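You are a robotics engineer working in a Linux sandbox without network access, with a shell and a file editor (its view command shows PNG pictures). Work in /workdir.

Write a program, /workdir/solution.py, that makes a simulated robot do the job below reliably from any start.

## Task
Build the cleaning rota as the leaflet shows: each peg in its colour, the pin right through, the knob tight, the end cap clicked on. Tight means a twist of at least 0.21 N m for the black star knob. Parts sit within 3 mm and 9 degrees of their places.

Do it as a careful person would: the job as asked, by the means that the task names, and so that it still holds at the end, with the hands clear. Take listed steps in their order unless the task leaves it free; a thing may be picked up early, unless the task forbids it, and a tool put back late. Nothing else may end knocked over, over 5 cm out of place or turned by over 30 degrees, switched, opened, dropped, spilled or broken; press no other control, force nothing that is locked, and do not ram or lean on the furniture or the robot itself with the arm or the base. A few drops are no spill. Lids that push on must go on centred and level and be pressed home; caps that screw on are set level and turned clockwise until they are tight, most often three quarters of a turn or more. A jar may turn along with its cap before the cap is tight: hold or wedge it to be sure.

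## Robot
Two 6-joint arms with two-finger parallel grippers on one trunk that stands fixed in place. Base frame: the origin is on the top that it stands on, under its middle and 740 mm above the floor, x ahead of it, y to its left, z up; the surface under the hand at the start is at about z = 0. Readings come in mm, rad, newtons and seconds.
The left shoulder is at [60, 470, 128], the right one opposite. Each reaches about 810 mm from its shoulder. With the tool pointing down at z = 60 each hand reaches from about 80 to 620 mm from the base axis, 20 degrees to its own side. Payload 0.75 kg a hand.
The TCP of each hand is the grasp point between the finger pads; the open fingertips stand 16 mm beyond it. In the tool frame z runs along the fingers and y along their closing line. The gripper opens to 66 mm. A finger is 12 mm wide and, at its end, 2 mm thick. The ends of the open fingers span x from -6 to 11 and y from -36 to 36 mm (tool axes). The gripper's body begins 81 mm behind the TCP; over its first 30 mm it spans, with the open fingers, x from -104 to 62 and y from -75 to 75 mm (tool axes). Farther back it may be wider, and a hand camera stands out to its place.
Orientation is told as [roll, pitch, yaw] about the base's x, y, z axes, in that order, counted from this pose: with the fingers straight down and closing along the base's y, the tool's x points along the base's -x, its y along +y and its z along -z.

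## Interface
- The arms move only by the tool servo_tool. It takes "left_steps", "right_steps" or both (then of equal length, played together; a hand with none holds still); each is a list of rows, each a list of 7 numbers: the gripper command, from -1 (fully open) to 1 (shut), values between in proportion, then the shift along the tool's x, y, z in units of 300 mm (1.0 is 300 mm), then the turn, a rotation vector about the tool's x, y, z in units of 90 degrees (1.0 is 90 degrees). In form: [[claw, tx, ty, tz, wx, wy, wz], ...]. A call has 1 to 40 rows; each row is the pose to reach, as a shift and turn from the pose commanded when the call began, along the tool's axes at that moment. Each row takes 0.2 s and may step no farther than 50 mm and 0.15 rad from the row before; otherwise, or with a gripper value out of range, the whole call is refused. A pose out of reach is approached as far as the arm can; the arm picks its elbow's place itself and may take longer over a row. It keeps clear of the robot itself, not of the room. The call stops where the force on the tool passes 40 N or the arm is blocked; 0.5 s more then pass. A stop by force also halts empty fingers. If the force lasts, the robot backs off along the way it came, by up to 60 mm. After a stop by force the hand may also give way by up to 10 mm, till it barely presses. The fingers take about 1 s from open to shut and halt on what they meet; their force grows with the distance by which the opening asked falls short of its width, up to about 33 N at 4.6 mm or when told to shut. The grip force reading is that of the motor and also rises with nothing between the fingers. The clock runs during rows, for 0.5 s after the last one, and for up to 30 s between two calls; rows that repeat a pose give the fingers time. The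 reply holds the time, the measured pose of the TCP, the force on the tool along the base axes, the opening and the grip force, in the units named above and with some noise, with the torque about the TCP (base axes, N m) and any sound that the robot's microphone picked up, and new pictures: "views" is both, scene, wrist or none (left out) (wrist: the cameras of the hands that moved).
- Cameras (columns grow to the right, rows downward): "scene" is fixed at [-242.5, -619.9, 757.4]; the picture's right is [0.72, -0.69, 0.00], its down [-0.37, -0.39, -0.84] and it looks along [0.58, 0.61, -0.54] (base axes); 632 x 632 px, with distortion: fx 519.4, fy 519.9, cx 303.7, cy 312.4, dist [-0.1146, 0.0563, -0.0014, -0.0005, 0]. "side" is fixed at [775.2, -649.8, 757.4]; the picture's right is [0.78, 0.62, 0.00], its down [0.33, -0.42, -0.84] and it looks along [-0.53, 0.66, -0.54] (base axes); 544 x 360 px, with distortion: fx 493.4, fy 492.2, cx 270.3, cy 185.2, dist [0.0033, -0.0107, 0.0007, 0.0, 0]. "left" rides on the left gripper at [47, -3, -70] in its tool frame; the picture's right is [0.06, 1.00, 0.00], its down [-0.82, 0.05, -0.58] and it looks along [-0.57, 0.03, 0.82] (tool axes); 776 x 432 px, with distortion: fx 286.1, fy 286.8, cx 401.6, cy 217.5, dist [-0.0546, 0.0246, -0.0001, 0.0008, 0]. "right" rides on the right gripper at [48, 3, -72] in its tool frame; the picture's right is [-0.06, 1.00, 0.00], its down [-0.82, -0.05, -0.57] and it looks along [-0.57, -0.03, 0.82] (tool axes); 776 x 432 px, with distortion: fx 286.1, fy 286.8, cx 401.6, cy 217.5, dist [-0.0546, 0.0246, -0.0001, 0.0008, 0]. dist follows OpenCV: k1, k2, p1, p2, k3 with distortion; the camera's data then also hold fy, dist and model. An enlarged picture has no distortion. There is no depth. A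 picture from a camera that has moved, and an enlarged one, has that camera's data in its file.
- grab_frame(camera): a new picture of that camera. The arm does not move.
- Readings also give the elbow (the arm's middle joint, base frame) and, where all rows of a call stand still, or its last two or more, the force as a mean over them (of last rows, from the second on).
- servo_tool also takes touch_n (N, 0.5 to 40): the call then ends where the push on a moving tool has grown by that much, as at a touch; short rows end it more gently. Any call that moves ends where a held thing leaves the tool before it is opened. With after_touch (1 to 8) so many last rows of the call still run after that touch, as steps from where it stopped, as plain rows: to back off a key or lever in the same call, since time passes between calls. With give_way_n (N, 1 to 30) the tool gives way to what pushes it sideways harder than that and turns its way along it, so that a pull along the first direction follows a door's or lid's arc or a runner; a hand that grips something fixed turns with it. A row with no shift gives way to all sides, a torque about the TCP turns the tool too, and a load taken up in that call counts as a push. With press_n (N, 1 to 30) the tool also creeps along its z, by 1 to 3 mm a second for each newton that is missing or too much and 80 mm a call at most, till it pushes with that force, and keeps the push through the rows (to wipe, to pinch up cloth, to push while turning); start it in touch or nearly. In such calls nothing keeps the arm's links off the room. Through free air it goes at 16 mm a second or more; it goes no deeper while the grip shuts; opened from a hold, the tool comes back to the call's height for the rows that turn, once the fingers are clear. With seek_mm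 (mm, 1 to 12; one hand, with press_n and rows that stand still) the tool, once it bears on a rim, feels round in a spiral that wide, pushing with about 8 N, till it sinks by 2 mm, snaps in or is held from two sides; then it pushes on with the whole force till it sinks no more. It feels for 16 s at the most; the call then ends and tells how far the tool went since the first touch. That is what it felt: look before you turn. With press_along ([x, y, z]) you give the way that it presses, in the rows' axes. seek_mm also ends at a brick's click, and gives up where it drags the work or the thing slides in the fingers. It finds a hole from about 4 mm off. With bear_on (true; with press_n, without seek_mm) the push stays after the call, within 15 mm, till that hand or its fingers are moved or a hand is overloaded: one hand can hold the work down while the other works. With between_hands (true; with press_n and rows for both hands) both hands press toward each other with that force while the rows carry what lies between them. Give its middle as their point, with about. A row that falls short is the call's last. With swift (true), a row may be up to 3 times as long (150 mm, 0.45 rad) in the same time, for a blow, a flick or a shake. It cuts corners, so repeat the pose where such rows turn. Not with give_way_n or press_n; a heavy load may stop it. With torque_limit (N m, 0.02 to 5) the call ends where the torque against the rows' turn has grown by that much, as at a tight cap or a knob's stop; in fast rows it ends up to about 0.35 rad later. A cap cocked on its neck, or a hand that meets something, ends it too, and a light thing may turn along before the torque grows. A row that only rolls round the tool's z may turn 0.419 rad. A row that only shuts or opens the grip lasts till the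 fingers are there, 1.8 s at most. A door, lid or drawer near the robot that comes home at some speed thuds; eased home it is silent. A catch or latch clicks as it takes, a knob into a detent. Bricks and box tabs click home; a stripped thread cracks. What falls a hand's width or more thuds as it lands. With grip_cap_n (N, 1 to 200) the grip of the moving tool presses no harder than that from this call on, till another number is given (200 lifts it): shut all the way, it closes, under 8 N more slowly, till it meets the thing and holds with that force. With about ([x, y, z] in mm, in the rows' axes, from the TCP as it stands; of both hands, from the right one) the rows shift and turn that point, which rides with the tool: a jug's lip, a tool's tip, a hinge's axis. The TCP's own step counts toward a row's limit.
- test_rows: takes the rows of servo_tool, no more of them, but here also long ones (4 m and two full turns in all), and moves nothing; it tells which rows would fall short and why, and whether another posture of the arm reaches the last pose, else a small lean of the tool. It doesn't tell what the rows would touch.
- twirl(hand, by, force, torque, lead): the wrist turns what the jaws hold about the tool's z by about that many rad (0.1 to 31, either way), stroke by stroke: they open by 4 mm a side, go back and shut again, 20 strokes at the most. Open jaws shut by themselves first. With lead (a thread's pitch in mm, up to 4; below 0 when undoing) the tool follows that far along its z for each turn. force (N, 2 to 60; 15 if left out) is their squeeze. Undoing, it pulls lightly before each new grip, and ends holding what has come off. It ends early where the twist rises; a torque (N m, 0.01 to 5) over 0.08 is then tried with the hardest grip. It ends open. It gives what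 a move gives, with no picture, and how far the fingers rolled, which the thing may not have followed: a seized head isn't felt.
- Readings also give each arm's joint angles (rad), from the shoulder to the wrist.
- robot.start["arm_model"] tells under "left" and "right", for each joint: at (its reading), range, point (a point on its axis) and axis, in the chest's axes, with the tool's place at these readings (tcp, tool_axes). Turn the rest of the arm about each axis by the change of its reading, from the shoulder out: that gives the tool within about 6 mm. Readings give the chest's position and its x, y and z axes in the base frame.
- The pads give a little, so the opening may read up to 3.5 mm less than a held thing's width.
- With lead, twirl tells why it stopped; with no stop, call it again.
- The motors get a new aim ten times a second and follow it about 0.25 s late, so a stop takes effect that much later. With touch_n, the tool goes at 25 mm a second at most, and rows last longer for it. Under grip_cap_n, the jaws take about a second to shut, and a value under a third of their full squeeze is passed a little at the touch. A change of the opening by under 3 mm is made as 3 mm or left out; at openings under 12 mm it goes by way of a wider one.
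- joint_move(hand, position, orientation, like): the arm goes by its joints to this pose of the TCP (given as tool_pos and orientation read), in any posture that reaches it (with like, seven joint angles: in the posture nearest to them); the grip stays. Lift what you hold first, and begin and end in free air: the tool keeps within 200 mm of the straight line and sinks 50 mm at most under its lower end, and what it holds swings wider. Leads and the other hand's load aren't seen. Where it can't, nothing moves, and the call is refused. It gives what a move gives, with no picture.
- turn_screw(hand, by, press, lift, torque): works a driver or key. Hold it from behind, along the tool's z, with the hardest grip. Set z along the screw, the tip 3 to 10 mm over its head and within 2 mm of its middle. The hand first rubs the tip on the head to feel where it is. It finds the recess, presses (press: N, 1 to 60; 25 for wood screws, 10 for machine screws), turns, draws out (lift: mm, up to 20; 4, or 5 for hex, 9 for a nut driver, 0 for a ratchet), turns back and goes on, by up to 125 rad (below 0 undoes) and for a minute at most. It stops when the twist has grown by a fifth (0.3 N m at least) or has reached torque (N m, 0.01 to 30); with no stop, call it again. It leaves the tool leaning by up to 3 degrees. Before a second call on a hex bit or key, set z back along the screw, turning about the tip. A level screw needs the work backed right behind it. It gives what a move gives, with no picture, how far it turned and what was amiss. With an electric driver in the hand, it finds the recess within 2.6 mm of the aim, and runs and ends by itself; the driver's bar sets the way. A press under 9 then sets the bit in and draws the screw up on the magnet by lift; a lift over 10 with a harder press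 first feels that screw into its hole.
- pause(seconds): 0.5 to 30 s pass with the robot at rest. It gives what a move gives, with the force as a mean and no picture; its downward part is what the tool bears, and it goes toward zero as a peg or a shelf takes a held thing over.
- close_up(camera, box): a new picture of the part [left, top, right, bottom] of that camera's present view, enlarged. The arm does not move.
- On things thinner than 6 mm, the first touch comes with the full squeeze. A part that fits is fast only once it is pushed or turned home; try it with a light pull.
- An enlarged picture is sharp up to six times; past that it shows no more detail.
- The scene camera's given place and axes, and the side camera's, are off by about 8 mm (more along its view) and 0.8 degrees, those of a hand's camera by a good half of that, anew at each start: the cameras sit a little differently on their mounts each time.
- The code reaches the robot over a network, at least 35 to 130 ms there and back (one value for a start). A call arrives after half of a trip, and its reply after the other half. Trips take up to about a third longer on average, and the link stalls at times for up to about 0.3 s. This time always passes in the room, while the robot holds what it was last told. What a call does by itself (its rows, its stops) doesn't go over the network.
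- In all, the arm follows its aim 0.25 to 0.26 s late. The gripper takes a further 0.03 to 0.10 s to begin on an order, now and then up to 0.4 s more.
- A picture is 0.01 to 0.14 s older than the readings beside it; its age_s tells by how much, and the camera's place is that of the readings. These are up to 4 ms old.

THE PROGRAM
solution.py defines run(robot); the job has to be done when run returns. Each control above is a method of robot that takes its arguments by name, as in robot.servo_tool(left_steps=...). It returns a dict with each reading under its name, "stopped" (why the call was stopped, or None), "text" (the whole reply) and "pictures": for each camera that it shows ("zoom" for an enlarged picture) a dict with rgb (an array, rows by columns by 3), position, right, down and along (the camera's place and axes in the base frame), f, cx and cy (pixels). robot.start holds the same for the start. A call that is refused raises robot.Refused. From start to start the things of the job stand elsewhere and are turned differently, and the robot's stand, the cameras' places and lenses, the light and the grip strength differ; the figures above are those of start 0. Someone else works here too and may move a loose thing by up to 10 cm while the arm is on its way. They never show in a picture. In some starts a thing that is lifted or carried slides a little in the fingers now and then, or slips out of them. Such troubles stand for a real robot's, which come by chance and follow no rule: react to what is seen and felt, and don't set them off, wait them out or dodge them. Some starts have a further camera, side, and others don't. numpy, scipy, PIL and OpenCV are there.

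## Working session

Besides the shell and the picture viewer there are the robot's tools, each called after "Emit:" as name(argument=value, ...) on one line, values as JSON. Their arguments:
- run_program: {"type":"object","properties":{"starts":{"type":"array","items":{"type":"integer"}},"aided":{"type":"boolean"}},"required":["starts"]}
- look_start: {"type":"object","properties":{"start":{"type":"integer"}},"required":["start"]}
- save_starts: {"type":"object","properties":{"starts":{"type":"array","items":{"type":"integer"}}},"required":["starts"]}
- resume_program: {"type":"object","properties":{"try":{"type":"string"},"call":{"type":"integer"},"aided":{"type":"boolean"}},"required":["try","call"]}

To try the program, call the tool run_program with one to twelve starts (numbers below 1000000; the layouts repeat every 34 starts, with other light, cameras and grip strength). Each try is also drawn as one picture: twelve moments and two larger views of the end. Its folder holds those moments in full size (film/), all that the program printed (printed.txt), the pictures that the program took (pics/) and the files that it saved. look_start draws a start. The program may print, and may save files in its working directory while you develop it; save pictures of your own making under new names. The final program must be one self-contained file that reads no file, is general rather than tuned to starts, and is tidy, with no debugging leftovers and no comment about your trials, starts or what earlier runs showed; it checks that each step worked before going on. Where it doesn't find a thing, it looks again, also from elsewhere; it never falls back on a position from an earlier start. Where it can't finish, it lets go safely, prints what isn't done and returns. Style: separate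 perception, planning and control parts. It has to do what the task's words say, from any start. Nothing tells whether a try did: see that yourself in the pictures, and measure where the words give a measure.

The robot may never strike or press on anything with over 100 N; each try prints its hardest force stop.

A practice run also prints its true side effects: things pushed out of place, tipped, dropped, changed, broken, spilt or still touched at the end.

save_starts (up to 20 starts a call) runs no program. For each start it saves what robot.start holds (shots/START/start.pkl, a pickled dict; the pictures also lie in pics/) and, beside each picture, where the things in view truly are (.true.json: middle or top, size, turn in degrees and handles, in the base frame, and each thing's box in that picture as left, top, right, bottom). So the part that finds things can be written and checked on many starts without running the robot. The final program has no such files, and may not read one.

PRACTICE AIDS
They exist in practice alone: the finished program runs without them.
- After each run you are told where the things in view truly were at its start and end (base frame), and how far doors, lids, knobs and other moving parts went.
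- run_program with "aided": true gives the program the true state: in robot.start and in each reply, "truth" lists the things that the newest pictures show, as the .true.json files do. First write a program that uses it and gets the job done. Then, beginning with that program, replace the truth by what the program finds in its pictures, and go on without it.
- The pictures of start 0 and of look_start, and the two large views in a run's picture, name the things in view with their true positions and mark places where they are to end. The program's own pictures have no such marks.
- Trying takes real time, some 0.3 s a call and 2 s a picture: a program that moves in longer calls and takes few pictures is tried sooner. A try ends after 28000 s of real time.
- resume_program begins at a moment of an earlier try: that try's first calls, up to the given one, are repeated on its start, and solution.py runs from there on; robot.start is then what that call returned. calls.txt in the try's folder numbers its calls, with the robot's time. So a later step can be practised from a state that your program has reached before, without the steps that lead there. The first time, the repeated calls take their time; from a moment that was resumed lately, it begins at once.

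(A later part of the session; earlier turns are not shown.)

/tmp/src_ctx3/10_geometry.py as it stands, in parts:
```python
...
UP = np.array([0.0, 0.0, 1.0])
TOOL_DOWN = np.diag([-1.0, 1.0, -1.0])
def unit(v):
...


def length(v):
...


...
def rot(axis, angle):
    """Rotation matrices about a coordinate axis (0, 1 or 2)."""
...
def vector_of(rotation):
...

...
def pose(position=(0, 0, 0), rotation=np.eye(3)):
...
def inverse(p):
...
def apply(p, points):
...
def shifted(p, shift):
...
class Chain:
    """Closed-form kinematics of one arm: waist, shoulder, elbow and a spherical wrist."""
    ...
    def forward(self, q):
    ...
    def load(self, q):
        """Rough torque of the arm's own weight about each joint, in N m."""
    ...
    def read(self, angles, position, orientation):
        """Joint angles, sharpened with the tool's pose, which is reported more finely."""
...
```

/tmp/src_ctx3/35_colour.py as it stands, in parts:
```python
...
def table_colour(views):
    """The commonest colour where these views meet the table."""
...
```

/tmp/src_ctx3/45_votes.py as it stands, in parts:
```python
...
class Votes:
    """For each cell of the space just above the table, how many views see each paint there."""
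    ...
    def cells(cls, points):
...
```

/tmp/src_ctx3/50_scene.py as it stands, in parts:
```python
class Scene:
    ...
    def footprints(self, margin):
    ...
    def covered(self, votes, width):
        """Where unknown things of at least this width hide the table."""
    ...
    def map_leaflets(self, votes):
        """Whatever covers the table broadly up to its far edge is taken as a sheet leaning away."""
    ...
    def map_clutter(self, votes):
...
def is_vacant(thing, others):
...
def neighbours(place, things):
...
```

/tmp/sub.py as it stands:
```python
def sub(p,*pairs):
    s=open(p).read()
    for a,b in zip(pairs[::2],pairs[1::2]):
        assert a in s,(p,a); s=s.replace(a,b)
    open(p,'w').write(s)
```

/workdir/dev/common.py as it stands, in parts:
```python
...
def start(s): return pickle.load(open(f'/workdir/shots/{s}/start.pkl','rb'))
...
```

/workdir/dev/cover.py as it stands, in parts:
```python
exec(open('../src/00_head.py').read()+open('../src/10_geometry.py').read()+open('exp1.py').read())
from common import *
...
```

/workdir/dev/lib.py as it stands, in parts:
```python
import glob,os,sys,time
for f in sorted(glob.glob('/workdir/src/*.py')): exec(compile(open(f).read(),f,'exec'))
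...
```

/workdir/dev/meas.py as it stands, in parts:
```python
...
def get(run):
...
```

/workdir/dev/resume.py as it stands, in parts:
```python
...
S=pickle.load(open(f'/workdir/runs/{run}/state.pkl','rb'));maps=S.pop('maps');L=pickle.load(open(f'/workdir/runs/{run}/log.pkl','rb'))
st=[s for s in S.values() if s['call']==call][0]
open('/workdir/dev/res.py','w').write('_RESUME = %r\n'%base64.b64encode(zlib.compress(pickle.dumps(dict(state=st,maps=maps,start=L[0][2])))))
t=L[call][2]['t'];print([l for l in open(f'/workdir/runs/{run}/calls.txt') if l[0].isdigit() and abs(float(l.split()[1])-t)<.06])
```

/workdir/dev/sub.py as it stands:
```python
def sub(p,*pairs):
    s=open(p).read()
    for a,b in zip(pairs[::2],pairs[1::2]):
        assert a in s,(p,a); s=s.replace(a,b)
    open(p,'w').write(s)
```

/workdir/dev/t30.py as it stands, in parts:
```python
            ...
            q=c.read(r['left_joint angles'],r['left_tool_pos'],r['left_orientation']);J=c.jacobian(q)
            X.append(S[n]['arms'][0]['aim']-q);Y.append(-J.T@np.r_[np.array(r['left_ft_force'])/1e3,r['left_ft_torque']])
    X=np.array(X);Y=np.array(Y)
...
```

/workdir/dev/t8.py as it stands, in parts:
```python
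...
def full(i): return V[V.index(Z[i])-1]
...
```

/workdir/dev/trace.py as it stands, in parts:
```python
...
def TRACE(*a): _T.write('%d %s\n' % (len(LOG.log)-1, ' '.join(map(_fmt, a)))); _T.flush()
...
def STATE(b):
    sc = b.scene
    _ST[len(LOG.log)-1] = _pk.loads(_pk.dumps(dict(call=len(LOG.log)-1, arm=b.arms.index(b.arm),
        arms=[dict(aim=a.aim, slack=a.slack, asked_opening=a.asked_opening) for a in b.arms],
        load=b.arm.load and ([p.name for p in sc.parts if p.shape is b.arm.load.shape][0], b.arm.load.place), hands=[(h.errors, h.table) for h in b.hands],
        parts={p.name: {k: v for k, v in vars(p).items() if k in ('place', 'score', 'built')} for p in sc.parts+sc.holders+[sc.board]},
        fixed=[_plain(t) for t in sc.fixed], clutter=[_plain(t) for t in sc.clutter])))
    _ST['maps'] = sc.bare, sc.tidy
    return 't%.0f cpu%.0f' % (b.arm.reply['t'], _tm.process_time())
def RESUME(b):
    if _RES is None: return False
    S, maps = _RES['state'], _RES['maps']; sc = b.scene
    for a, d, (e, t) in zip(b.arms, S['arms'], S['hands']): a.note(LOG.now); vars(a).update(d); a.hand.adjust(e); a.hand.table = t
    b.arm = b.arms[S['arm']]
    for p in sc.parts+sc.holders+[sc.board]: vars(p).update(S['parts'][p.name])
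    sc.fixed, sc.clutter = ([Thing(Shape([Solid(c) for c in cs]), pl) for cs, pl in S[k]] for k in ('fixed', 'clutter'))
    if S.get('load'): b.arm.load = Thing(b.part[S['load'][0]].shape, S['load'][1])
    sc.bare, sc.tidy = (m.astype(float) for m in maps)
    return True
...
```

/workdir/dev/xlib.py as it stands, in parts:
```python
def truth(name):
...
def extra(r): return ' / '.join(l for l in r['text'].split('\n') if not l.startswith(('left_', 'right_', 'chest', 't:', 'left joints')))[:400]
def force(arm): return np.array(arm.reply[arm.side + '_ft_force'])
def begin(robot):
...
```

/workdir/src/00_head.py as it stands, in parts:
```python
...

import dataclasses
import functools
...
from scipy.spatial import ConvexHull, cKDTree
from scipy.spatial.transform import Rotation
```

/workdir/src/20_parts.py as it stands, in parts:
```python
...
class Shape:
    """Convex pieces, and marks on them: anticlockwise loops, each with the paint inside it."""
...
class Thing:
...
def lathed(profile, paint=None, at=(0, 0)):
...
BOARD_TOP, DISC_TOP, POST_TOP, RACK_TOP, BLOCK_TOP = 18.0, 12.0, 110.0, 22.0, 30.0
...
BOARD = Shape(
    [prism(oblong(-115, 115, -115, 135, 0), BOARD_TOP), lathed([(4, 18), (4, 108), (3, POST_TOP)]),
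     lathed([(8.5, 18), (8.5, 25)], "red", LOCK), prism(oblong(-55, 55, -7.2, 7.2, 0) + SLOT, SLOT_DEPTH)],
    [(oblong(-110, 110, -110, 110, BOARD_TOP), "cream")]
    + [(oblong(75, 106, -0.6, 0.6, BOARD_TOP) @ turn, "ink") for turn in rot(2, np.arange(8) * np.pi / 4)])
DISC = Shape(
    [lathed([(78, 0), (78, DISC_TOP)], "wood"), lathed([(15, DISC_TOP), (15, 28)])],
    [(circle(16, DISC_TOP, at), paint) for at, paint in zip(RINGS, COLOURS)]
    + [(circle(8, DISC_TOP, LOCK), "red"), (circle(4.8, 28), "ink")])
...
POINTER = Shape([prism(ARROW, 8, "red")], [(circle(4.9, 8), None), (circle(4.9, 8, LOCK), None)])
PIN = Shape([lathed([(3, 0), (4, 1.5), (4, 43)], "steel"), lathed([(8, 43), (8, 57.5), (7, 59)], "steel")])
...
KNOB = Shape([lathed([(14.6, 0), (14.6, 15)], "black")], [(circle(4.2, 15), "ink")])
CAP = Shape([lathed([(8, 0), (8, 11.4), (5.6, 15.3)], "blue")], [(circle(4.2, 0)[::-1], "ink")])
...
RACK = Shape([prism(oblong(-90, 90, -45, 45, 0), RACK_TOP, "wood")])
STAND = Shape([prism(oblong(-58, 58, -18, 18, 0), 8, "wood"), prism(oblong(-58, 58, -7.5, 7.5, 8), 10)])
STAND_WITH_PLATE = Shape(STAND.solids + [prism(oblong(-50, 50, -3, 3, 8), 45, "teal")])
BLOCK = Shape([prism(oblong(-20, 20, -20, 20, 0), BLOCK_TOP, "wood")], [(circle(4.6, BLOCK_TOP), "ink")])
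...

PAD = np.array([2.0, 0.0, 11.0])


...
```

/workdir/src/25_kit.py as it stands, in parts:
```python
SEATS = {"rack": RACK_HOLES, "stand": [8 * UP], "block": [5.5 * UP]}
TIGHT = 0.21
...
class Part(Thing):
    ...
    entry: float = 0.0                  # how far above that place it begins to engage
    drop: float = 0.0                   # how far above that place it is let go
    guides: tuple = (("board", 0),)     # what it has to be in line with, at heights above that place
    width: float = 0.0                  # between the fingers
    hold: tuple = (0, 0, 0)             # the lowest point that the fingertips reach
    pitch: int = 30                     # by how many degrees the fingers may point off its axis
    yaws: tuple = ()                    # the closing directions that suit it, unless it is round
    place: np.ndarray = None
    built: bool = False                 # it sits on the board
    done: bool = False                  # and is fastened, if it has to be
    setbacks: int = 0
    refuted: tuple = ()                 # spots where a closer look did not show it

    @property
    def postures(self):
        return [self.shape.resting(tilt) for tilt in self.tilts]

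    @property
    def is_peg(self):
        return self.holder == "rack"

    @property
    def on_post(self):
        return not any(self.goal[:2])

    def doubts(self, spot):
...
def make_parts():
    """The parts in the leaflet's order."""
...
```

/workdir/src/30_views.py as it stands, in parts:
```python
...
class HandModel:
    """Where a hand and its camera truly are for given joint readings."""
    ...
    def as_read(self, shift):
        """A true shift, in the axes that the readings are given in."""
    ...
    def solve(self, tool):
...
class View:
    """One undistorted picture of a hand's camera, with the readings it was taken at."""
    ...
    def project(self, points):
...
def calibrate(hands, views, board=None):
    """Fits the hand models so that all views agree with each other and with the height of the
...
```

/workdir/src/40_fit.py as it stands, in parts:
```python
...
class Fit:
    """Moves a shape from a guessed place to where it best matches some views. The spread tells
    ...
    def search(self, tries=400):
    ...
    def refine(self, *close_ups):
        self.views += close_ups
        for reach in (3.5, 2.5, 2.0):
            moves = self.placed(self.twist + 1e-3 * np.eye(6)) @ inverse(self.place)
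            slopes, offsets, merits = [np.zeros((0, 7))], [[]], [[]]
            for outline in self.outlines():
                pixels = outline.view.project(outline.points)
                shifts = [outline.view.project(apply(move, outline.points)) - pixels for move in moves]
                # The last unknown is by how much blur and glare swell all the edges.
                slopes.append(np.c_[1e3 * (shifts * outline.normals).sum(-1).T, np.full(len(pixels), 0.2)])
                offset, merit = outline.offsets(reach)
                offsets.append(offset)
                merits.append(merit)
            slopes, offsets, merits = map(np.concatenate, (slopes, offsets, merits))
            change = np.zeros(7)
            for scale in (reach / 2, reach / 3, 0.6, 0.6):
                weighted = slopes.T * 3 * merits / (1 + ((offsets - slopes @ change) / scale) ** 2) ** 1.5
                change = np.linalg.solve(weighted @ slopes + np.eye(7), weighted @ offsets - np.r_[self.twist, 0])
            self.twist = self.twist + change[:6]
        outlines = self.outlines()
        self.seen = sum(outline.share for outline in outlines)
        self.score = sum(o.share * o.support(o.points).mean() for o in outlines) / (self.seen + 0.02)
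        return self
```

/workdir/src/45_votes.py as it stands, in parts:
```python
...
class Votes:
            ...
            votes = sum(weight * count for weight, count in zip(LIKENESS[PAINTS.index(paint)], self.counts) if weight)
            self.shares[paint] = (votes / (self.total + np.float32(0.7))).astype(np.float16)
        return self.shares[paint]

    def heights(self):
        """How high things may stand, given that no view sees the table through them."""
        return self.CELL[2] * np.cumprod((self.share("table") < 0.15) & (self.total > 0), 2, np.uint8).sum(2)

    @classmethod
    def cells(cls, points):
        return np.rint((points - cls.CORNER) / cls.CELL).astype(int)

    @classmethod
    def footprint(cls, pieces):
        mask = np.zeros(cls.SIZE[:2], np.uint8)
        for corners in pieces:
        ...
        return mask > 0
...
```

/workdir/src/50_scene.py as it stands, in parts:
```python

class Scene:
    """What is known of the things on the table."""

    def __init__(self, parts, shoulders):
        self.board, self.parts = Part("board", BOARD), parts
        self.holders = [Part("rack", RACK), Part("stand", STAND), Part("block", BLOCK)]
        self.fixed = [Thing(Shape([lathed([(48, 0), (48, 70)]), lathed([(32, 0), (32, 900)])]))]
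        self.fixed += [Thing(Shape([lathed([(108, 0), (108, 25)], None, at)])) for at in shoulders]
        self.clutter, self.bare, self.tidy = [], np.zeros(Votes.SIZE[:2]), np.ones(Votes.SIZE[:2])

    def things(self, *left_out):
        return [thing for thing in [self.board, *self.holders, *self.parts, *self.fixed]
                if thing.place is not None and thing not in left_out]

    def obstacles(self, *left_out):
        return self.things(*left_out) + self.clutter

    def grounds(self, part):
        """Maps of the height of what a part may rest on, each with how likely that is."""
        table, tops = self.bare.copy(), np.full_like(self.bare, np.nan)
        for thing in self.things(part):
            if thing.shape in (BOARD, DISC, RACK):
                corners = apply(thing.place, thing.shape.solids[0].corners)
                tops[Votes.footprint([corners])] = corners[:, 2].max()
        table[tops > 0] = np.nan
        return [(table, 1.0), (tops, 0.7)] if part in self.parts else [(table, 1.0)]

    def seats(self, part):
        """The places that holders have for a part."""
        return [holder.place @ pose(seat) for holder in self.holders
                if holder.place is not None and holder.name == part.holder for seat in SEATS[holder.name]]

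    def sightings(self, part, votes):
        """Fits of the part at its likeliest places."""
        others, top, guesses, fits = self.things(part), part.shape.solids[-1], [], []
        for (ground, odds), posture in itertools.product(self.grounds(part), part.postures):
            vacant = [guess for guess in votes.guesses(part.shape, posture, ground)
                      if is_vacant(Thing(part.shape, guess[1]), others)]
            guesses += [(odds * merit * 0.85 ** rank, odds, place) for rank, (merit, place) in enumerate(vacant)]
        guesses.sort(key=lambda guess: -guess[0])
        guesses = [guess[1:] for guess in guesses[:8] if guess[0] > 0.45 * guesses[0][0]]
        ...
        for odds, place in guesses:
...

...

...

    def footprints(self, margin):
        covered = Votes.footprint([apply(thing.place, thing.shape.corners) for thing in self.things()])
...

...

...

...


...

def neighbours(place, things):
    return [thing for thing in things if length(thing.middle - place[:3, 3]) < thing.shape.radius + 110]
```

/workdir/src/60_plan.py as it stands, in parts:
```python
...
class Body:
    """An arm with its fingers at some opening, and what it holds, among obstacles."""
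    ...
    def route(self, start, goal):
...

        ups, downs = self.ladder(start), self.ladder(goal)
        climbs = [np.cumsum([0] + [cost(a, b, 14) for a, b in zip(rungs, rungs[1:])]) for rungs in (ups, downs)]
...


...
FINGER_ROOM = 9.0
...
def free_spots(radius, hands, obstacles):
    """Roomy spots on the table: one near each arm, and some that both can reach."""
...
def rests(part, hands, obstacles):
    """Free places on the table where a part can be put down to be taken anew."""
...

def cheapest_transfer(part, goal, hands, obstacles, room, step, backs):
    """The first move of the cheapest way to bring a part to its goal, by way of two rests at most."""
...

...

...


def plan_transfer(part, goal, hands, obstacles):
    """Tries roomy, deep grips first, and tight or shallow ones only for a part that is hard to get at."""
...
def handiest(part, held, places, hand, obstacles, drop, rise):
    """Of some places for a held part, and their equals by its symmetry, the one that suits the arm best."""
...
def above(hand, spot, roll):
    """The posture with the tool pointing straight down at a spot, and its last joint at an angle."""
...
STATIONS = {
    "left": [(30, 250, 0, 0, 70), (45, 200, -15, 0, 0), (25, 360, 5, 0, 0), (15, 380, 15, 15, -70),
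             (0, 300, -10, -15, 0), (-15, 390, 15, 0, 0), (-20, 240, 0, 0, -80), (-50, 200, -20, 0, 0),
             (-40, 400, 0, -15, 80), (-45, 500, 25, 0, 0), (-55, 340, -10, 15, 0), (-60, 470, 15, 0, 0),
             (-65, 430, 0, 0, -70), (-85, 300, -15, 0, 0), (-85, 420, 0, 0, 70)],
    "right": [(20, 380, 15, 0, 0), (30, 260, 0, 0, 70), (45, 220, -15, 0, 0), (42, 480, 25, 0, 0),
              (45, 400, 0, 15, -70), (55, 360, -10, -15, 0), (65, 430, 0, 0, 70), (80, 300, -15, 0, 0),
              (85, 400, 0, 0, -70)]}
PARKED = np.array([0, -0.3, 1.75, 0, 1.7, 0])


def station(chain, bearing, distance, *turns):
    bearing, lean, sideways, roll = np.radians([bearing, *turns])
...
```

```bash
cd /workdir; cat > /tmp/e.py <<'E'
import sys; sys.path.insert(0,'/workdir/dev')
from sub import sub
s=open('src/50_scene.py').read()
b=s.index('    def footprints')
s='''

class Scene:
    """What is known of the things on the table."""

    def __init__(self, parts, shoulders):
        self.board, self.parts = Part("board", BOARD), parts
        self.named = {thing.name: thing for thing in [self.board, *parts]}
        self.holders = [Part("rack", RACK), Part("stand", STAND), Part("block", BLOCK)]
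        self.trunk = [Thing(Shape([lathed([(48, 0), (48, 70)]), lathed([(32, 0), (32, 900)])]))]
        self.trunk += [Thing(Shape([lathed([(108, 0), (108, 25)], None, at)])) for at in shoulders]
        self.clutter = []
        self.forget()

    def forget(self):
        """Drops what was known of everything but the board and what is built on it."""
        self.fixed, self.bare, self.tidy = self.trunk[:], np.zeros(Votes.SIZE[:2]), np.ones(Votes.SIZE[:2])
        for thing in self.holders + self.parts:
            if not thing.built:
                thing.place = None

    def things(self, *left_out):
        return [thing for thing in [self.board, *self.holders, *self.parts, *self.fixed]
                if thing.place is not None and thing not in left_out]

    def obstacles(self, *left_out):
        return self.things(*left_out) + self.clutter

    def goal(self, part, host="board"):
        """The built place of a part, reckoned from the board or from another part."""
        return self.named[host].place @ pose(np.subtract(part.goal, self.named[host].goal))

    def lane(self, part, height):
        """The point that a part's foot has to pass at some height above its built place."""
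        x, y, z, heights = np.array([[*apply(self.goal(part, host), at * UP), at] for host, at in part.guides]).T
        return np.array([np.interp(height, heights, x), np.interp(height, heights, y), z[0] - heights[0] + height])

    def is_home(self, part):
        off = inverse(self.goal(part)) @ part.place
        turn = length(vector_of(off[:3, :3])) if part.yaws else np.arccos(min(off[2, 2], 1))
        return length(apply(off, part.shape.middle) - part.shape.middle) < 3 and turn < np.radians(9)

    def move(self, thing, place):
        for part in self.parts:
            if thing is self.board and part.built:
                part.place = place @ inverse(thing.place) @ part.place
        thing.place = place

    def track(self, thing, views, spread, least, screens=(), close_up=None):
        """Corrects the place of a thing from new views, unless it is hidden in them.
        Returns False if they show that it is not there."""
        screens = [*screens, *neighbours(thing, self.things(thing))]
        fit = Fit(thing.shape, thing.place, views, spread, screens=screens).search().refine()
        TRACE("  track", thing.name, fit, fit.twist * spread)  # DEV
        if fit.seen > 0.05 and fit.score > least:
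            self.move(thing, (fit.refine(close_up) if close_up else fit).place)
            if close_up: TRACE("   zoom", fit, fit.twist * spread)  # DEV
            return True
        return fit.seen < 0.15

    def confirm(self, part, views):
        """Whether the views show a part in its built place."""
        return self.track(part, views, [0.7, 0.7, 1.5, 1.5, 1.5, 1.5], 0.25) and self.is_home(part)

    def review(self, views):
        """Takes back the built parts that can come off again and are not in their places. Returns them."""
        astray = [part for part in self.parts if part.built and not part.captive and not self.confirm(part, views)]
        for part in astray:
            part.built = part.done = False
        return astray

    def grounds(self, part, others):
        """Maps of the height of what a part may rest on, each with how likely that is."""
        table, tops = self.bare.copy(), np.full_like(self.bare, np.nan)
        for thing in others:
            if thing.shape in (BOARD, DISC, RACK):
                corners = apply(thing.place, thing.shape.solids[0].corners)
                tops[Votes.footprint([corners])] = corners[:, 2].max()
        table[tops > 0] = np.nan
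        return [(table, 1.0), (tops, 0.7)] if part in self.parts else [(table, 1.0)]

    def seats(self, part):
        """The places that holders and the board have for a part."""
        seats = [holder.place @ pose(seat) for holder in self.holders
                 if holder.place is not None and holder.name == part.holder for seat in SEATS[holder.name]]
        return seats + [self.goal(part)] if part.handled else seats

    def sightings(self, part, votes, others):
        """Fits of the part at its likeliest places."""
        top, guesses, fits = part.shape.solids[-1], [], []
        for (ground, odds), posture in itertools.product(self.grounds(part, others), part.postures):
            vacant = [guess for guess in votes.guesses(part.shape, posture, ground)
                      if is_vacant(Thing(part.shape, guess[1]), others)]
            guesses += [(odds * merit * 0.85 ** rank, odds, place) for rank, (merit, place) in enumerate(vacant)]
        guesses.sort(key=lambda guess: -guess[0])
        guesses = [guess[1:] for guess in guesses[:8] if guess[0] > 0.45 * guesses[0][0]]
        guesses += [(1.25, place) for place in self.seats(part)
                    if votes.share(top.paint or "white")[tuple(votes.cells(apply(place, top.corners.mean(0))))] > 0.1]
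        if part.place is not None:
            guesses.append((1.0, part.place))
        for odds, place in guesses:
            fit = Fit(part.shape, place, votes.views, [2.5, 2.5, 0.4, 0, 0, 250 / part.shape.radius],
                      screens=neighbours(Thing(part.shape, place), others)).search(200).refine()
            middle = apply(fit.place, part.shape.middle)
            fit.score *= odds * min(self.tidy[tuple(votes.cells(middle)[:2])] / 0.85, 1) * 0.6 ** part.doubts(middle)
            fits.append(fit)
        return fits

    def find(self, parts, votes, least):
        """Gives each place to the part that matches it best."""
        fits = [(part, fit) for part in parts for fit in self.sightings(part, votes, self.things())]
        self.fits = fits  # DEV
        for part, fit in sorted(fits, key=lambda pair: -pair[1].score):
            if part.place is None and fit.score > least and is_vacant(fit, self.things()):
                part.place = fit.place
                part.score = fit.score  # DEV

    def find_board(self, votes):
        fits = [fit for fit in self.sightings(self.board, votes, self.fixed) if fit.score > 0.3]
        if not fits:
            raise Setback("the board is not to be seen")
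        self.move(self.board, max(fits, key=lambda fit: fit.score).place)

    def take_stock(self, votes):
        """Finds all that is not built yet, and whatever else stands on the table."""
        rack, stand, block = self.holders
        loose = [part for part in self.parts if not part.built]
        self.forget()
        self.find([rack] + [part for part in loose if part.shape is DISC], votes, 0.3)
        self.map_leaflets(votes)
        stand.shape = STAND_WITH_PLATE
        self.find([stand], votes, 0.25)
        stand.shape = STAND
        self.find([block], votes, 0.3)
        self.bare[ndimage.binary_dilation(self.covered(votes, 36), iterations=2)] = np.nan
        self.tidy = ndimage.uniform_filter(1.0 * ((votes.share("table")[..., 0] > 0.15) | self.footprints(6)), 25)
        self.find([part for part in loose if part.shape is not DISC], votes, 0.2)
        self.map_clutter(votes)
        plate = self.named["plate"]
        if plate in loose and plate.place is not None and plate.place[0, 1] < 0:
            plate.place = plate.place @ pose(rotation=rot(2, np.pi))
        for part in loose:
            part.built = part.place is not None and self.is_home(part)

'''+s[b:]
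s=s[:s.index('def neighbours')]+'''def neighbours(thing, others):
    return [other for other in others
            if length(other.middle - thing.middle) < other.shape.radius + thing.shape.radius + 85]


def track_load(load, view, close_up=None):
    """Where a held thing sits in the tool's frame. It is taken to have slid only if that fits clearly better."""
    def fit(spread):
        return Fit(load.shape, view.tool @ load.place, [view], spread, view.tool[:3, :3])

    steady, slid = fit([0.7, 0.3, 0.6, 0.5, 1.2, 0.5]).refine(), fit([3, 0.3, 3, 0.5, 8, 0.5]).search().refine()
    best = slid if slid.score > steady.score + 0.1 else steady
    TRACE("  held", steady, steady.twist * [0.7, 0.3, 0.6, 0.5, 1.2, 0.5], "SLID" if best is slid else "or", slid, slid.twist * [3, 0.3, 3, 0.5, 8, 0.5])  # DEV
    if close_up: TRACE("   zoom", copy.copy(best).refine(close_up), (copy.copy(best).refine(close_up).twist - best.twist) * best.spread * [1, 1, 1, 57, 57, 57])  # DEV
    return inverse(view.tool) @ (best.refine(close_up) if close_up else best).place
'''
open('src/50_scene.py','w').write(s)
sub('src/25_kit.py','''    @property
    def on_post(self):
        return not any(self.goal[:2])
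''','''    @property
    def captive(self):
        """Whether the post runs right through it once it is built."""
        return not any(self.goal[:2]) and self.goal[2] + self.shape.height < POST_TOP
''','''    built: bool = False ''','''    handled: bool = False               # it has been picked up
    built: bool = False ''')
sub('src/40_fit.py','self.views += close_ups','self.views = [*self.views, *close_ups]')
sub('src/00_head.py','''from scipy.spatial.transform import Rotation
''','''from scipy.spatial.transform import Rotation


class Setback(Exception):
    """A step did not go as it should."""

''')
sub('src/45_votes.py','''    @classmethod
    def footprint''','''    def read(self, field, point):
        """The value that a map of the table, or of the space above it, has nearest to a point."""
        return field[tuple(self.cells(point).clip(0, np.subtract(self.SIZE, 1))[:field.ndim])]

    @classmethod
    def footprint''')
sub('src/50_scene.py','votes.share(top.paint or "white")[tuple(votes.cells(apply(place, top.corners.mean(0))))] > 0.1]',
 'not part.is_peg or votes.read(votes.share(top.paint), apply(place, top.corners.mean(0))) > 0.1]',
 'self.tidy[tuple(votes.cells(middle)[:2])]','votes.read(self.tidy, middle)')
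E
python3 /tmp/e.py; cat > src/70_arm.py <<'E'


# ======================================================================================
# Control: one arm
# ======================================================================================

class Arm:
    """Drives one arm. Each joint trails its aim by a band of friction; the arm keeps track of
    where in that band each joint stands (slack) and aims past the goal accordingly."""

    WIDE = 66.0

    def __init__(self, robot, side):
        self.robot, self.side, self.sounds = robot, side, ""
        self.chain = Chain(robot.start["arm_model"][side], robot.start["chest position"])
        self.note(robot.start)
        picture = robot.start["pictures"][side]
        axes = Rotation.from_matrix(np.c_[picture["right"], picture["down"], picture["along"]])
        camera = pose(picture["position"], axes.as_matrix())
        self.hand = HandModel(self.chain, inverse(self.chain.forward(self.angles)) @ camera)
        self.aim, self.slack, self.asked_opening = self.angles, np.zeros(6), self.WIDE

    def note(self, reply):
        self.reply = reply  # DEV
        self.opening, self.push = reply[self.side + "_width"], reply[self.side + "_ft_force"][2]
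        self.sounds += str(reply.get("heard") or "")
        self.angles = self.chain.read(*(reply[f"{self.side}_{key}"]
                                        for key in ("joint angles", "tool_pos", "orientation")))

    @property
    def tool(self):
        return self.hand.tool(self.angles)

    def band(self, angles):
        by_load = np.array([0, 1.4, 1.3, 0, 1.15, 0]) * abs(self.chain.load(angles))
        return 1e-3 * (np.array([2.2, 2, 1.85, 2.5, 2.9, 2.3]) + by_load)

    def rows(self, aims):
        steps = inverse(self.chain.forward(self.aim)) @ self.chain.forward(np.array(aims))
        claw = np.full(len(aims), 1 - 2 * min(self.asked_opening / self.WIDE, 1))
        return np.c_[claw, steps[:, :3, 3] / 300, vector_of(steps[:, :3, :3]) / (np.pi / 2)].round(7).tolist()

    def play(self, aims, **options):
        """Sends the arm through these joint aims, one to a row. Returns whether a torque limit ended it."""
        if not np.isfinite(aims).all():
            raise Setback("the pose is out of reach")
        for first in range(0, len(aims), 20):
            batch = aims[first:first + 20]
            try:
                reply = self.robot.servo_tool(**{self.side + "_steps": self.rows(batch)}, **options)
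            except self.robot.Refused as refusal:
                raise Setback(refusal) from refusal
            self.note(reply)
            if stop := reply["stopped"]:
                TRACE("STOP", stop)  # DEV
                self.aim, self.slack = self.angles, np.zeros(6)
                if "torque_limit" in options and "torque" in stop:
                    return True
                raise Setback(stop)
            for aim in batch:
                self.aim, self.slack = aim, np.clip(self.slack + (aim - self.aim) / self.band(aim), -1, 1)
        return False

    def look(self):
        reply = self.robot.servo_tool(**{self.side + "_steps": self.rows([self.aim])}, views="wrist")
        self.note(reply)
        return View(reply["pictures"][self.side], self.hand, self.angles, self.opening)

    def close_up(self, view, point):
        """An enlarged view of what the latest view shows round a point."""
        half = view.size // 6
        middle = view.project(point).clip(half, view.size - half).astype(int)
        left, top, right, bottom = box = np.r_[middle - half, middle + half].tolist()
        picture = self.robot.close_up(camera=self.side, box=box)["pictures"]["zoom"]
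        enlarged = View(picture, self.hand, self.angles, self.opening)
        enlarged.exposure = enlarged.rgb.mean() / view.rgb[top:bottom, left:right].mean()
        return enlarged

    def set_fingers(self, opening):
        self.asked_opening = opening
        self.play([self.aim] * 2)

    def ease(self):
        """Stops pressing on whatever the hand touches."""
        self.play([self.angles] * 2)
        self.slack = np.zeros(6)

    def roll(self, angle, **options):
        """Turns the last joint alone."""
        return self.play(self.aim + np.outer(np.linspace(0.05, 1, 20), [0, 0, 0, 0, 0, angle]), **options)

    def travel(self, route):
        """Follows straight lines between joint waypoints through free air, easing in and out."""
        if not np.isfinite(route).all():
            raise Setback("the pose is out of reach")
        path = [self.angles]
        for goal in route:
            tools = self.chain.forward(np.linspace(path[-1], goal, 11))
            steps = inverse(tools[:-1]) @ tools[1:]
            count = 10 * max(length(steps[:, :3, 3]).max() / 36, length(vector_of(steps[:, :3, :3])).max() / 0.105)
            path += list(np.linspace(path[-1], goal, int(count) + 2)[1:])
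        path = [(2 * path[0] + path[1]) / 3, *path[1:-1], (path[-2] + 3 * path[-1]) / 4, path[-1], path[-1]]
        last, slack, aims = self.angles, self.slack, []
        for angles in path:
            moves = abs(angles - last) > 1e-3
            slack, last = np.where(moves, np.sign(angles - last), slack), np.where(moves, angles, last)
            aims.append(last + slack * self.band(last))
        self.play(aims)
        self.aim = self.angles + self.slack * self.band(self.angles)

    def slide(self, shift, point=PAD, step=12.0):
        """Moves a point of the tool along a straight line, without a command to turn."""
        count = int(length(shift) / step) + 1
        angles, slack, goals = self.angles, self.slack, [self.chain.forward(self.aim)]
        for _ in range(count):
            band, jacobian = self.band(angles), self.chain.jacobian(angles, point)
            per_mm, order = np.linalg.inv(jacobian)[:, :3], np.zeros(3)
            for _ in range(40):
                pull = slack * band + per_mm @ order
                moved = pull - np.clip(pull, -band, band)
                order += 0.7 * (self.hand.as_read(shift) / count - jacobian[:3] @ moved)
            angles, slack = angles + moved, (pull - moved) / band
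            goals.append(shifted(goals[-1], order))
        # The motors ignore a change of aim of about a millimetre, so a small one goes by a detour.
        detour = [shifted(goals[0], -1.4 * unit(order))] if length(order) < 1.4 and count == 1 else []
        self.play(self.chain.solve(np.array(detour + goals[1:] + goals[-1:])))

    def approach(self, point, target):
        """Slides a point of the tool slowly to a target. A sideways miss as small as the arm's own
        scatter is corrected only in part. Returns what is left to go."""
        miss = target - apply(self.tool, point)
        share = 1 - 0.2 / (0.2 + length(miss[:2]) ** 2)
        self.slide(miss * [share, share, 1], point, 4)
        return target - apply(self.tool, point)
E
cat > src/80_build.py <<'E'


# ======================================================================================
# Control: the job
# ======================================================================================

class Builder:
    """Works through the leaflet with one arm at a time."""

    def __init__(self, robot):
        self.arms = [Arm(robot, side) for side in STATIONS]
        self.hands = [arm.hand for arm in self.arms]
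        self.scene = Scene(make_parts(), [arm.chain.shoulder for arm in self.arms])
        self.arm, self.held, self.load = self.arms[1], None, None
        self.surveys, self.calibrated = 0, False

    # ---- moving about

    def use(self, hand):
        if hand is not self.arm.hand:
            self.go(PARKED)
            self.arm = self.arms[self.hands.index(hand)]

    def go(self, goal):
        """Takes the arm round the obstacles to a posture, or to a pose of its tool."""
        arm = self.arm
        body = Body(arm.hand, max(arm.opening, arm.asked_opening), self.scene.obstacles(), self.load)
        route = body.route(arm.angles, goal if goal.ndim == 1 else arm.hand.solve(goal))
        if route is None:
            raise Setback("there is no free way")
        arm.travel(route)

    def back_off(self):
        """Lifts the hand out of whatever it is at, and off the post if it is near."""
        arm, board = self.arm, self.scene.board.place
        tip = apply(arm.tool, PAD)
        by_post = board is not None and length((tip - board[:3, 3])[:2]) < 90
        rise = (POST_TOP + 35 if by_post else 55) - tip[2]
        if rise > 0:
            arm.slide(rise * UP)

    # ---- looking

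    def tour(self, postures):
        """Views from those of the postures that the arm can get to."""
        views, self.arm.asked_opening = [], Arm.WIDE
        for posture in postures:
            with contextlib.suppress(Setback):
                self.go(posture)
                views.append(self.arm.look())
        return views

    def survey(self):
        """Looks over the table with both hands, each time from slightly different places."""
        views, swing = [], (0, 4, -4)[self.surveys % 3]
        self.surveys += 1
        for arm in self.arms[::-1]:
            self.use(arm.hand)
            views += self.tour(station(arm.chain, bearing + swing, *rest) for bearing, *rest in STATIONS[arm.side])
            arm.hand.table = table_colour([view for view in views if view.hand is arm.hand])
        TRACE("SURVEY", len(views))  # DEV
        if not self.calibrated:
            calibrate(self.hands, views)
            self.scene.find_board(Votes(views))
            calibrate(self.hands, views, self.scene.board.place)
            self.calibrated = True
        votes = Votes(views)
        self.scene.find_board(votes)
        if any(part.built and not part.captive for part in self.scene.parts):
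            self.inspect()
        self.scene.take_stock(votes)
        TRACE("found", *["%s %.2f" % (p.name[:3], p.score if p.place is not None else -1) for p in self.scene.parts if not p.built])  # DEV

    def over_post(self, height, roll):
        """Chooses the arm nearest to the post, and gives its posture that points down on it."""
        spot = apply(self.scene.board.place, height * UP)
        self.use(min(self.hands, key=lambda hand: length(hand.chain.shoulder - spot)))
        return above(self.arm.hand, spot, roll)

    def inspect(self):
        """Looks at the rota from three sides. Returns the parts that are no longer in their places."""
        views = self.tour([self.over_post(170, roll) for roll in (-2.0, 0, 2.0)])
        if not views or not self.scene.track(self.scene.board, views, [2, 2, 0.7, 0.1, 0.1, 1], 0.25):
            raise Setback("the board is not where it was")
        return self.scene.review(views)

    def sight(self, thing, view, close_up=None):
        """Makes sure of the place of the board or of a built part."""
        screens = [Thing(self.load.shape, view.tool @ self.load.place)] if self.load else []
        spread = [0.5, 0.5, 0.7, 2, 2, 2] if thing.shape is POINTER else [1.5, 1.5, 0.7, 0.1, 0.1, 1]
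        if not self.scene.track(thing, [view], spread, 0.25, screens, close_up):
            raise Setback(f"the {thing.name} is not where it was")

    def check_load(self, view, close_up=None):
        if not self.grips(self.held):
            raise Setback("it has slipped in the fingers")
        self.load.place = track_load(self.load, view, close_up)

    # ---- taking and putting down

    def grips(self, part):
        return -4 < self.arm.opening - part.width < 2

    def take(self, part, transfer):
        arm, grip = self.arm, transfer.grip
        arm.asked_opening = transfer.opening
        self.go(shifted(part.place @ grip, 45 * UP))
        turn = 3 if part.yaws or abs(part.place[2, 2]) < 0.9 else 0
        least = (0.22 if part.shape is PIN else 0.3) * 0.7 ** part.doubts(part.middle)
        if not self.scene.track(part, [arm.look()], [2, 2, 0.2, 0, 0, turn], least):
            part.refuted += (part.middle,)
            raise Setback("it is not where it was")
        tool = part.place @ grip
        arm.travel(arm.hand.solve(shifted(tool, np.outer([28, 20], UP))))
        for height in (12, 5, 0.3):
            miss = arm.approach(PAD, apply(tool, PAD) + height * UP)
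        if miss[2] < -0.8:
            arm.approach(PAD, apply(tool, PAD))
        arm.set_fingers(0)
        held = inverse(arm.tool) @ part.place
        TRACE("  shut", arm.opening, apply(held, apply(grip, PAD)) - PAD, miss)  # DEV
        if not self.grips(part):
            arm.set_fingers(transfer.opening)
            raise Setback("the fingers missed it")
        held[1, 3] -= apply(held, apply(grip, PAD))[1]
        self.held, self.load, part.place, part.handled = part, Thing(part.shape, held), None, True
        arm.slide(35 * UP)
        track_load(self.load, arm.look())  # DEV

    def carry(self, places, drop, rise):
        """Brings the load above the handiest of some places, and returns that place."""
        place = handiest(self.held, self.load.place, places, self.arm.hand, self.scene.obstacles(), drop, rise)
        if place is None:
            raise Setback("it cannot be set down as it is held")
        self.go(shifted(place, rise * UP) @ inverse(self.load.place))
        return place

    def level(self, place, *heights):
        """Turns the load as it is to be at a place, and comes down through some heights above it."""
        self.arm.travel(self.arm.hand.solve(shifted(place, np.outer(heights, UP)) @ inverse(self.load.place)))

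    def release(self, place, rise=45):
        self.arm.set_fingers(self.arm.opening + FINGER_ROOM + 1.5)
        self.held.place, self.held, self.load = place, None, None
        self.arm.slide(rise * UP, step=20)

    def put_down(self, places):
        part, place = self.held, self.carry(places, 0, 20)
        self.load.place = track_load(self.load, self.arm.look())
        self.level(place, 16, 8)
        for height in (3, -0.3):
            self.arm.approach(self.load.place[:3, 3], place[:3, 3] + height * UP)
        self.release(place)
        if not self.scene.track(part, [self.arm.look()], [3, 3, 0.2, 0, 0, 5], 0.2):
            raise Setback("it did not stay where it was put")

    def free_hand(self):
        """Gets the hand clear, and puts what it still holds on the table."""
        self.back_off()
        if self.held and self.arm.opening < 2:
            self.held = self.load = None
        if self.held:
            part, obstacles = self.held, self.scene.obstacles()
            places = rests(part, self.hands, obstacles)
            if handiest(part, self.load.place, places, self.arm.hand, obstacles, 0, 20) is None:
                places = rests_as_held(self.load, self.hands, obstacles)
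            self.put_down(places)

    # ---- fitting

    def line_up(self, closely):
        """Measures the load and what it goes into, from the same view."""
        part, view = self.held, self.arm.look()
        close_up = self.arm.close_up(view, apply(view.tool, self.load.middle)) if closely else None
        self.check_load(view, close_up)
        for name in dict((("board", 0), *part.guides)):
            self.sight(self.scene.named[name], view, close_up if name == "disc" else None)

    def hover(self, part):
        """Holds a peg right over its hole, so that it can drop in without jolting the loose disc."""
        for height in (3.5, 2, 0.7):
            miss = self.arm.approach(self.load.place[:3, 3], self.scene.lane(part, part.entry + height))
            TRACE("  hover", height, miss)  # DEV
            if length(miss[:2]) < 0.45:
                return True
        return False

    def lower(self, part, aside):
        """Lowers the load along its lane, entering a little aside of it. Returns False if it is held up."""
        heights = np.linspace(part.entry - 4.5, part.drop, int((part.entry - part.drop) / 8) + 2)
        for height in (part.entry + 2, part.entry - 0.5, *heights):
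            miss = self.arm.approach(self.load.place[:3, 3], self.scene.lane(part, height) + aside)
            TRACE("  down", height, miss, self.arm.push)  # DEV
            if miss[2] < -2.2 and height - miss[2] > part.drop + 3:
                return False
        return True

    def insert(self, part):
        arm, scene = self.arm, self.scene
        attitude = self.carry(scene.goal(part), part.drop, part.entry + 15)[:3, :3]
        for attempt in range(6):
            self.line_up(closely=False)
            self.level(pose(scene.lane(part, part.entry), attitude), 13, 6.5)
            self.line_up(closely=part.shape.radius < 35)
            TRACE("  lined", scene.lane(part, part.entry) - apply(arm.tool, self.load.place[:3, 3]), np.degrees(vector_of(attitude @ (arm.tool @ self.load.place)[:3, :3].T)))  # DEV
            if self.hover(part) if part.is_peg else self.lower(part, rot(2, 2.4 * attempt)[0] * (attempt > 1)):
                break
            arm.slide((scene.lane(part, part.entry + 15) - apply(arm.tool, self.load.place[:3, 3])) * UP)
        else:
            raise Setback("it does not go in")
        part.built = True
        self.release(scene.goal(part, part.guides[0][0]), max(45, part.entry - part.drop + 15))
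        view = arm.look()
        if part.captive:
            scene.track(part, [view], [0.5, 0.5, 2, 5, 5, 3] if part.shape is POINTER else [0.7, 0.7, 1.5, 0.2, 0.2, 2], 0.25)
        elif not scene.confirm(part, [view]) and self.inspect():
            raise Setback("it is not in its place")

    def twist(self, angle, limit):
        """Takes a new grip on the knob and turns it clockwise. Returns whether the twist reached the limit."""
        arm, knob = self.arm, self.scene.named["knob"]
        arm.roll(-ROLL_REACH - arm.angles[5])
        self.sight(self.scene.board, arm.look())
        target = apply(self.scene.goal(knob), -1.5 * UP)
        for _ in range(3):
            if length(arm.approach(FINGER_END, target)[:2]) < 0.6:
                break
        arm.set_fingers(0)
        stopped = self.grips(knob) and arm.roll(angle, torque_limit=limit)
        TRACE("  twist", angle, stopped, arm.angles[5] + ROLL_REACH, "%.2f" % arm.reply[arm.side + "_ft_torque"][2], arm.opening, target - apply(arm.tool, FINGER_END), np.array(arm.reply[arm.side + "_ft_force"]), truth("knob"), truth("board"))  # DEV
        arm.ease()
        arm.set_fingers(knob.width + 8)
        return stopped

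    def tighten(self, knob):
        """Runs the knob down its thread, pulls it up hard, and tests that it then bears more than the twist asked."""
        posture = self.over_post(POST_TOP + 35, -ROLL_REACH)
        self.arm.asked_opening = knob.width + 8
        self.go(posture)
        for _ in range(14):
            if self.twist(2 * ROLL_REACH, 0.12):
                self.twist(0.6, TIGHT + 0.11)
                if self.twist(0.5, TIGHT + 0.02):
                    break
        else:
            raise Setback("it does not get tight")
        self.arm.slide(50 * UP)
        knob.place = self.scene.goal(knob)
        if not self.scene.confirm(knob, [self.arm.look()]):
            TRACE("KNOB UNCONFIRMED")  # DEV

    def click(self, cap):
        """Presses the cap home with the shut fingertips."""
        posture = self.over_post(POST_TOP + 45, 0)
        arm = self.arm
        arm.asked_opening = 0
        self.go(posture)
        self.sight(self.scene.board, arm.look())
        for height in (12, 6, 2):
            arm.approach(FINGER_TIP, apply(self.scene.goal(cap), (CAP.height + height) * UP))
        for _ in range(16):
            if "snap" in arm.sounds or arm.push > 33:
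                break
            arm.slide(-1.5 * UP, FINGER_TIP)
            TRACE("  press", apply(arm.tool, FINGER_TIP) - apply(self.scene.goal(cap), CAP.height * UP), np.array(arm.reply[arm.side + "_ft_force"]))  # DEV
        clicked = "snap" in arm.sounds or arm.push > 33
        arm.ease()
        arm.slide(25 * UP)
        if not clicked:
            raise Setback("it did not click")

    # ---- the whole job

    def install(self, part):
        for _ in range(5):
            if part.built:
                break
            if part.place is None:
                raise Setback("it is not to be seen")
            transfer = plan_transfer(part, self.scene.goal(part), self.hands, self.scene.obstacles(part))
            if transfer is None:
                raise Setback("the fingers cannot get at it")
            self.use(transfer.hand)
            TRACE(part.name.upper(), self.arm.side, np.degrees(np.arctan2(transfer.grip[2, 0], -transfer.grip[2, 2])), transfer.cost, "relay" * (transfer.rest is not None), STATE(self))  # DEV
            self.take(part, transfer)
            self.arm.sounds = ""
            if transfer.rest is None:
                self.insert(part)
            else:
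                self.put_down(transfer.rest)
        else:
            raise Setback("no grip on it suits its place")
        if part.shape is KNOB:
            self.tighten(part)
        if part.shape is CAP:
            self.click(part)
        part.done = True

    def next_part(self):
        """The first part that is not done. The pegs may go in any order, so a troublesome one waits."""
        todo = [part for part in self.scene.parts if not part.done]
        if todo and todo[0].is_peg:
            return min((part for part in todo if part.is_peg), key=lambda part: part.setbacks)
        return todo[0] if todo else None

    def build(self):
        """After every setback, frees the hand and takes stock of the table anew."""
        for _ in range(16):
            part = self.scene.board
            try:
                self.free_hand()
                self.survey()
                while part := self.next_part():
                    self.install(part)
                    upcoming = self.next_part()
                    if (upcoming is None or part.is_peg and not upcoming.is_peg) and self.inspect():
                        raise Setback("not everything has stayed in its place")
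                return
            except Setback as setback:
                print(f"{part.name}: {setback}")
                TRACE("SETBACK", part.name, setback)  # DEV
                part.setbacks += 1
                if part.setbacks > GIVE_UP:
                    return

    def finish(self):
        for step in (self.free_hand, lambda: self.go(PARKED)):
            with contextlib.suppress(Setback):
                step()
        undone = [part.name for part in self.scene.parts if not part.done]
        print("Not done: " + ", ".join(undone) if undone else "The rota is built.")


def run(robot):
    builder = Builder(robot)
    RESUME(builder)  # DEV
    builder.build()
    builder.finish()
E
cat > /tmp/e.py <<'E'
import sys; sys.path.insert(0,'/workdir/dev')
from sub import sub
sub('src/00_head.py','import dataclasses','import contextlib\nimport copy  # DEV\nimport dataclasses')
sub('src/20_parts.py','PAD = np.array([2.0, 0.0, 11.0])\n','''PAD = np.array([2.0, 0.0, 11.0])            # between the pads, where small things are held
FINGER_TIP = np.array([2.0, 0.0, 16.0])     # between the middles of the fingers' ends
FINGER_END = np.array([0.0, 0.0, 16.0])     # on the axis of the last joint, level with the fingers' ends
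''')
sub('src/60_plan.py','def cheapest_transfer','''def rests_as_held(load, hands, obstacles):
    """Places on the table where a load can be let go from a hand that points straight down."""
    posture = pose(rotation=TOOL_DOWN) @ load.place
    lowest = min(apply(posture, load.shape.corners)[:, 2].min(), -FINGER_END[2] - 1)
    return [pose(spot - lowest * UP) @ posture for spot in free_spots(load.shape.radius, hands, obstacles)]


def cheapest_transfer''','PARKED = np.array([0, -0.3, 1.75, 0, 1.7, 0])\n','PARKED = np.array([0, -0.3, 1.75, 0, 1.7, 0])\nROLL_REACH = 2.8\nGIVE_UP = 2\n',
'''        ups, downs = self''','''        if not np.isfinite(goal).all():
            return None
        ups, downs = self''')
sub('dev/trace.py',"load=b.arm.load and ([p.name for p in sc.parts if p.shape is b.arm.load.shape][0], b.arm.load.place), hands=[(h.errors, h.table) for h in b.hands]",
 "load=b.load and (b.held.name, b.load.place), hands=[(h.errors, getattr(h, 'table', None)) for h in b.hands]",
 "('place', 'score', 'built')","('place', 'score', 'built', 'done', 'handled', 'refuted', 'setbacks')",
 "    if S.get('load'): b.arm.load = Thing(b.part[S['load'][0]].shape, S['load'][1])\n",
 """    if S.get('load'): b.held = sc.named[S['load'][0]]; b.load = Thing(b.held.shape, S['load'][1])
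    b.calibrated = True; b.surveys = 1
    if not _RES.get('survey'):
        def skip():
            del b.survey, b.free_hand
            if b.held: b.insert(b.held)
        b.survey = skip; b.free_hand = lambda: None
""")
sub('dev/resume.py','start=L[0][2])','start=L[0][2],survey=len(sys.argv)>3)')
E
python3 /tmp/e.py; bash dev/build.sh dev/trace.py dev/xlib.py; cd dev; sed -i 's/^import glob,os,sys,time/import glob,os,sys,time\ndef TRACE(*a): pass/' lib.py; cat > t42.py <<'E'
from t23 import *
for s in (0,3,8,17):
    H,sc=scene(s)
    for ob in (Scene([], [h.chain.shoulder for h in H]).obstacles(), sc.obstacles()):
      for sw in (0,4,-4):
        o=''
        for h,side in zip(H,STATIONS):
            q=PARKED;t=time.time()
            for b,*r in STATIONS[side]:
                g=station(h.chain,b+sw,*r);R=Body(h,66,ob).route(q,g)
                o+='-' if R is None else str(len(R))
                if R is not None: q=g
            o+=' '
        print(s,sw,o,'%.1f'%(time.time()-t))
E
python3 t42.py; python3 -c "
from lib import *
L=pickle.load(open('/workdir/runs/012_start0/log.pkl','rb'));print(L[-1][2]['truth'][:2]);print([k for k in L[-1][2]])"
```

```text
1823 solution.py
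0 0 111111111111115 111111111  0.2
0 4 111111111111111 11111111-  0.2
0 -4 11111111111111- 111111111  0.2
0 0 111111111111115 111111111  0.5
0 4 111111111111111 11111111-  0.4
0 -4 11111111111111- 111111111  0.5
3 0 111111111111115 111111111  0.2
3 4 111111111111111 11111111-  0.2
3 -4 11111111111111- 111111111  0.2
3 0 111111111111115 111111111  0.5
3 4 111111111111111 11111111-  0.5
3 -4 11111111111111- 111111111  0.5
8 0 111111111111114 111111111  0.2
8 4 111111111111111 11111111-  0.2
8 -4 11111111111111- 111111111  0.2
8 0 111111111111114 111111111  0.5
8 4 111111111111111 11111111-  0.5
8 -4 11111111111111- 111111111  0.5
17 0 111111111111115 111111111  0.2
17 4 111111111111111 11111111-  0.2
17 -4 11111111111114- 111111111  0.2
17 0 111111111111115 111111111  0.5
17 4 111111111111111 11111111-  0.5
17 -4 11111111111114- 111111111  0.5
[{'name': 'rota board', 'centre': [324.0, 367.0, 55.0], 'size': [230.0, 250.0, 110.0], 'yaw': -91.0, 'tilt': 0, 'foot_top_z': [0.0, 110.0]}, {'name': 'rota disc', 'centre': [313.0, 367.0, 40.0], 'size': [153.0, 153.0, 28.0], 'yaw': -92.0, 'tilt': 0, 'foot_top_z': [26.0, 54.0]}]
['stopped', 'text', 't', 'left_tool_pos', 'left_orientation', 'left_ft_force', 'left_ft_torque', 'left_width', 'left_finger_force', 'left_joint angles', 'left_elbow', 'right_tool_pos', 'right_orientation', 'right_ft_force', 'right_ft_torque', 'right_width', 'right_finger_force', 'right_joint angles', 'right_elbow', "left joints allow a turn about the tool's z of", 'chest position', 'chest axes', 'stops so far', 'truth', 'pictures', 'wall', 'cpu']
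```

```bash
cd /workdir; cat > /tmp/e.py <<'E'
import sys; sys.path.insert(0,'/workdir/dev')
from sub import sub
sub('src/60_plan.py','(-85, 420, 0, 0, 70)','(-80, 420, 0, 0, 70)','(85, 400, 0, 0, -70)','(81, 400, 0, 0, -70)')
sub('src/80_build.py','(0, 4, -4)','(0, 3, -3)','''        part.built = True
        self.release(scene.goal(part, part.guides[0][0]), max(45, part.entry - part.drop + 15))
        view = arm.look()
''','''        self.release(scene.goal(part, part.guides[0][0]), max(45, part.entry - part.drop + 15))
        part.built, view = True, arm.look()
''')
sub('src/50_scene.py','''    def is_home(self, part):
        off = inverse(self.goal(part)) @ part.place''','''    def is_home(self, part, place):
        off = inverse(self.goal(part)) @ place''','0.25) and self.is_home(part)','0.25) and self.is_home(part, part.place)',
'''            if part.place is None and fit.score > least and is_vacant(fit, self.things()):
                part.place = fit.place
                part.score = fit.score  # DEV
''','''            home = part.handled and self.is_home(part, fit.place)
            if part.place is None and fit.score > least and (home or is_vacant(fit, self.things())):
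                part.place, part.built = fit.place, home
                part.score = fit.score  # DEV
''','''        for part in loose:
            part.built = part.place is not None and self.is_home(part)
''','')
E
python3 /tmp/e.py; cat > dev/xlib.py <<'E'

def truth(name):
    for t in LOG.log[-1][2].get('truth', []):
        if name in t['name']: return '%s %d %d %d y%d t%d' % (name, *t['centre'], t['yaw'], t['tilt'])
    return name + ' -'
def extra(r): return ' / '.join(l for l in r['text'].split('\n') if not l.startswith(('left_', 'right_', 'chest', 't:', 'left joints')))[:400]
def force(arm): return np.array(arm.reply[arm.side + '_ft_force'])
def begin(robot):
    b = Builder(robot); RESUME(b); return b, b.arm
E
bash dev/build.sh dev/trace.py dev/xlib.py; python3 -m pyflakes solution.py 2>&1 | head
```

```text
1820 solution.py
python3.13: No module named pyflakes
```

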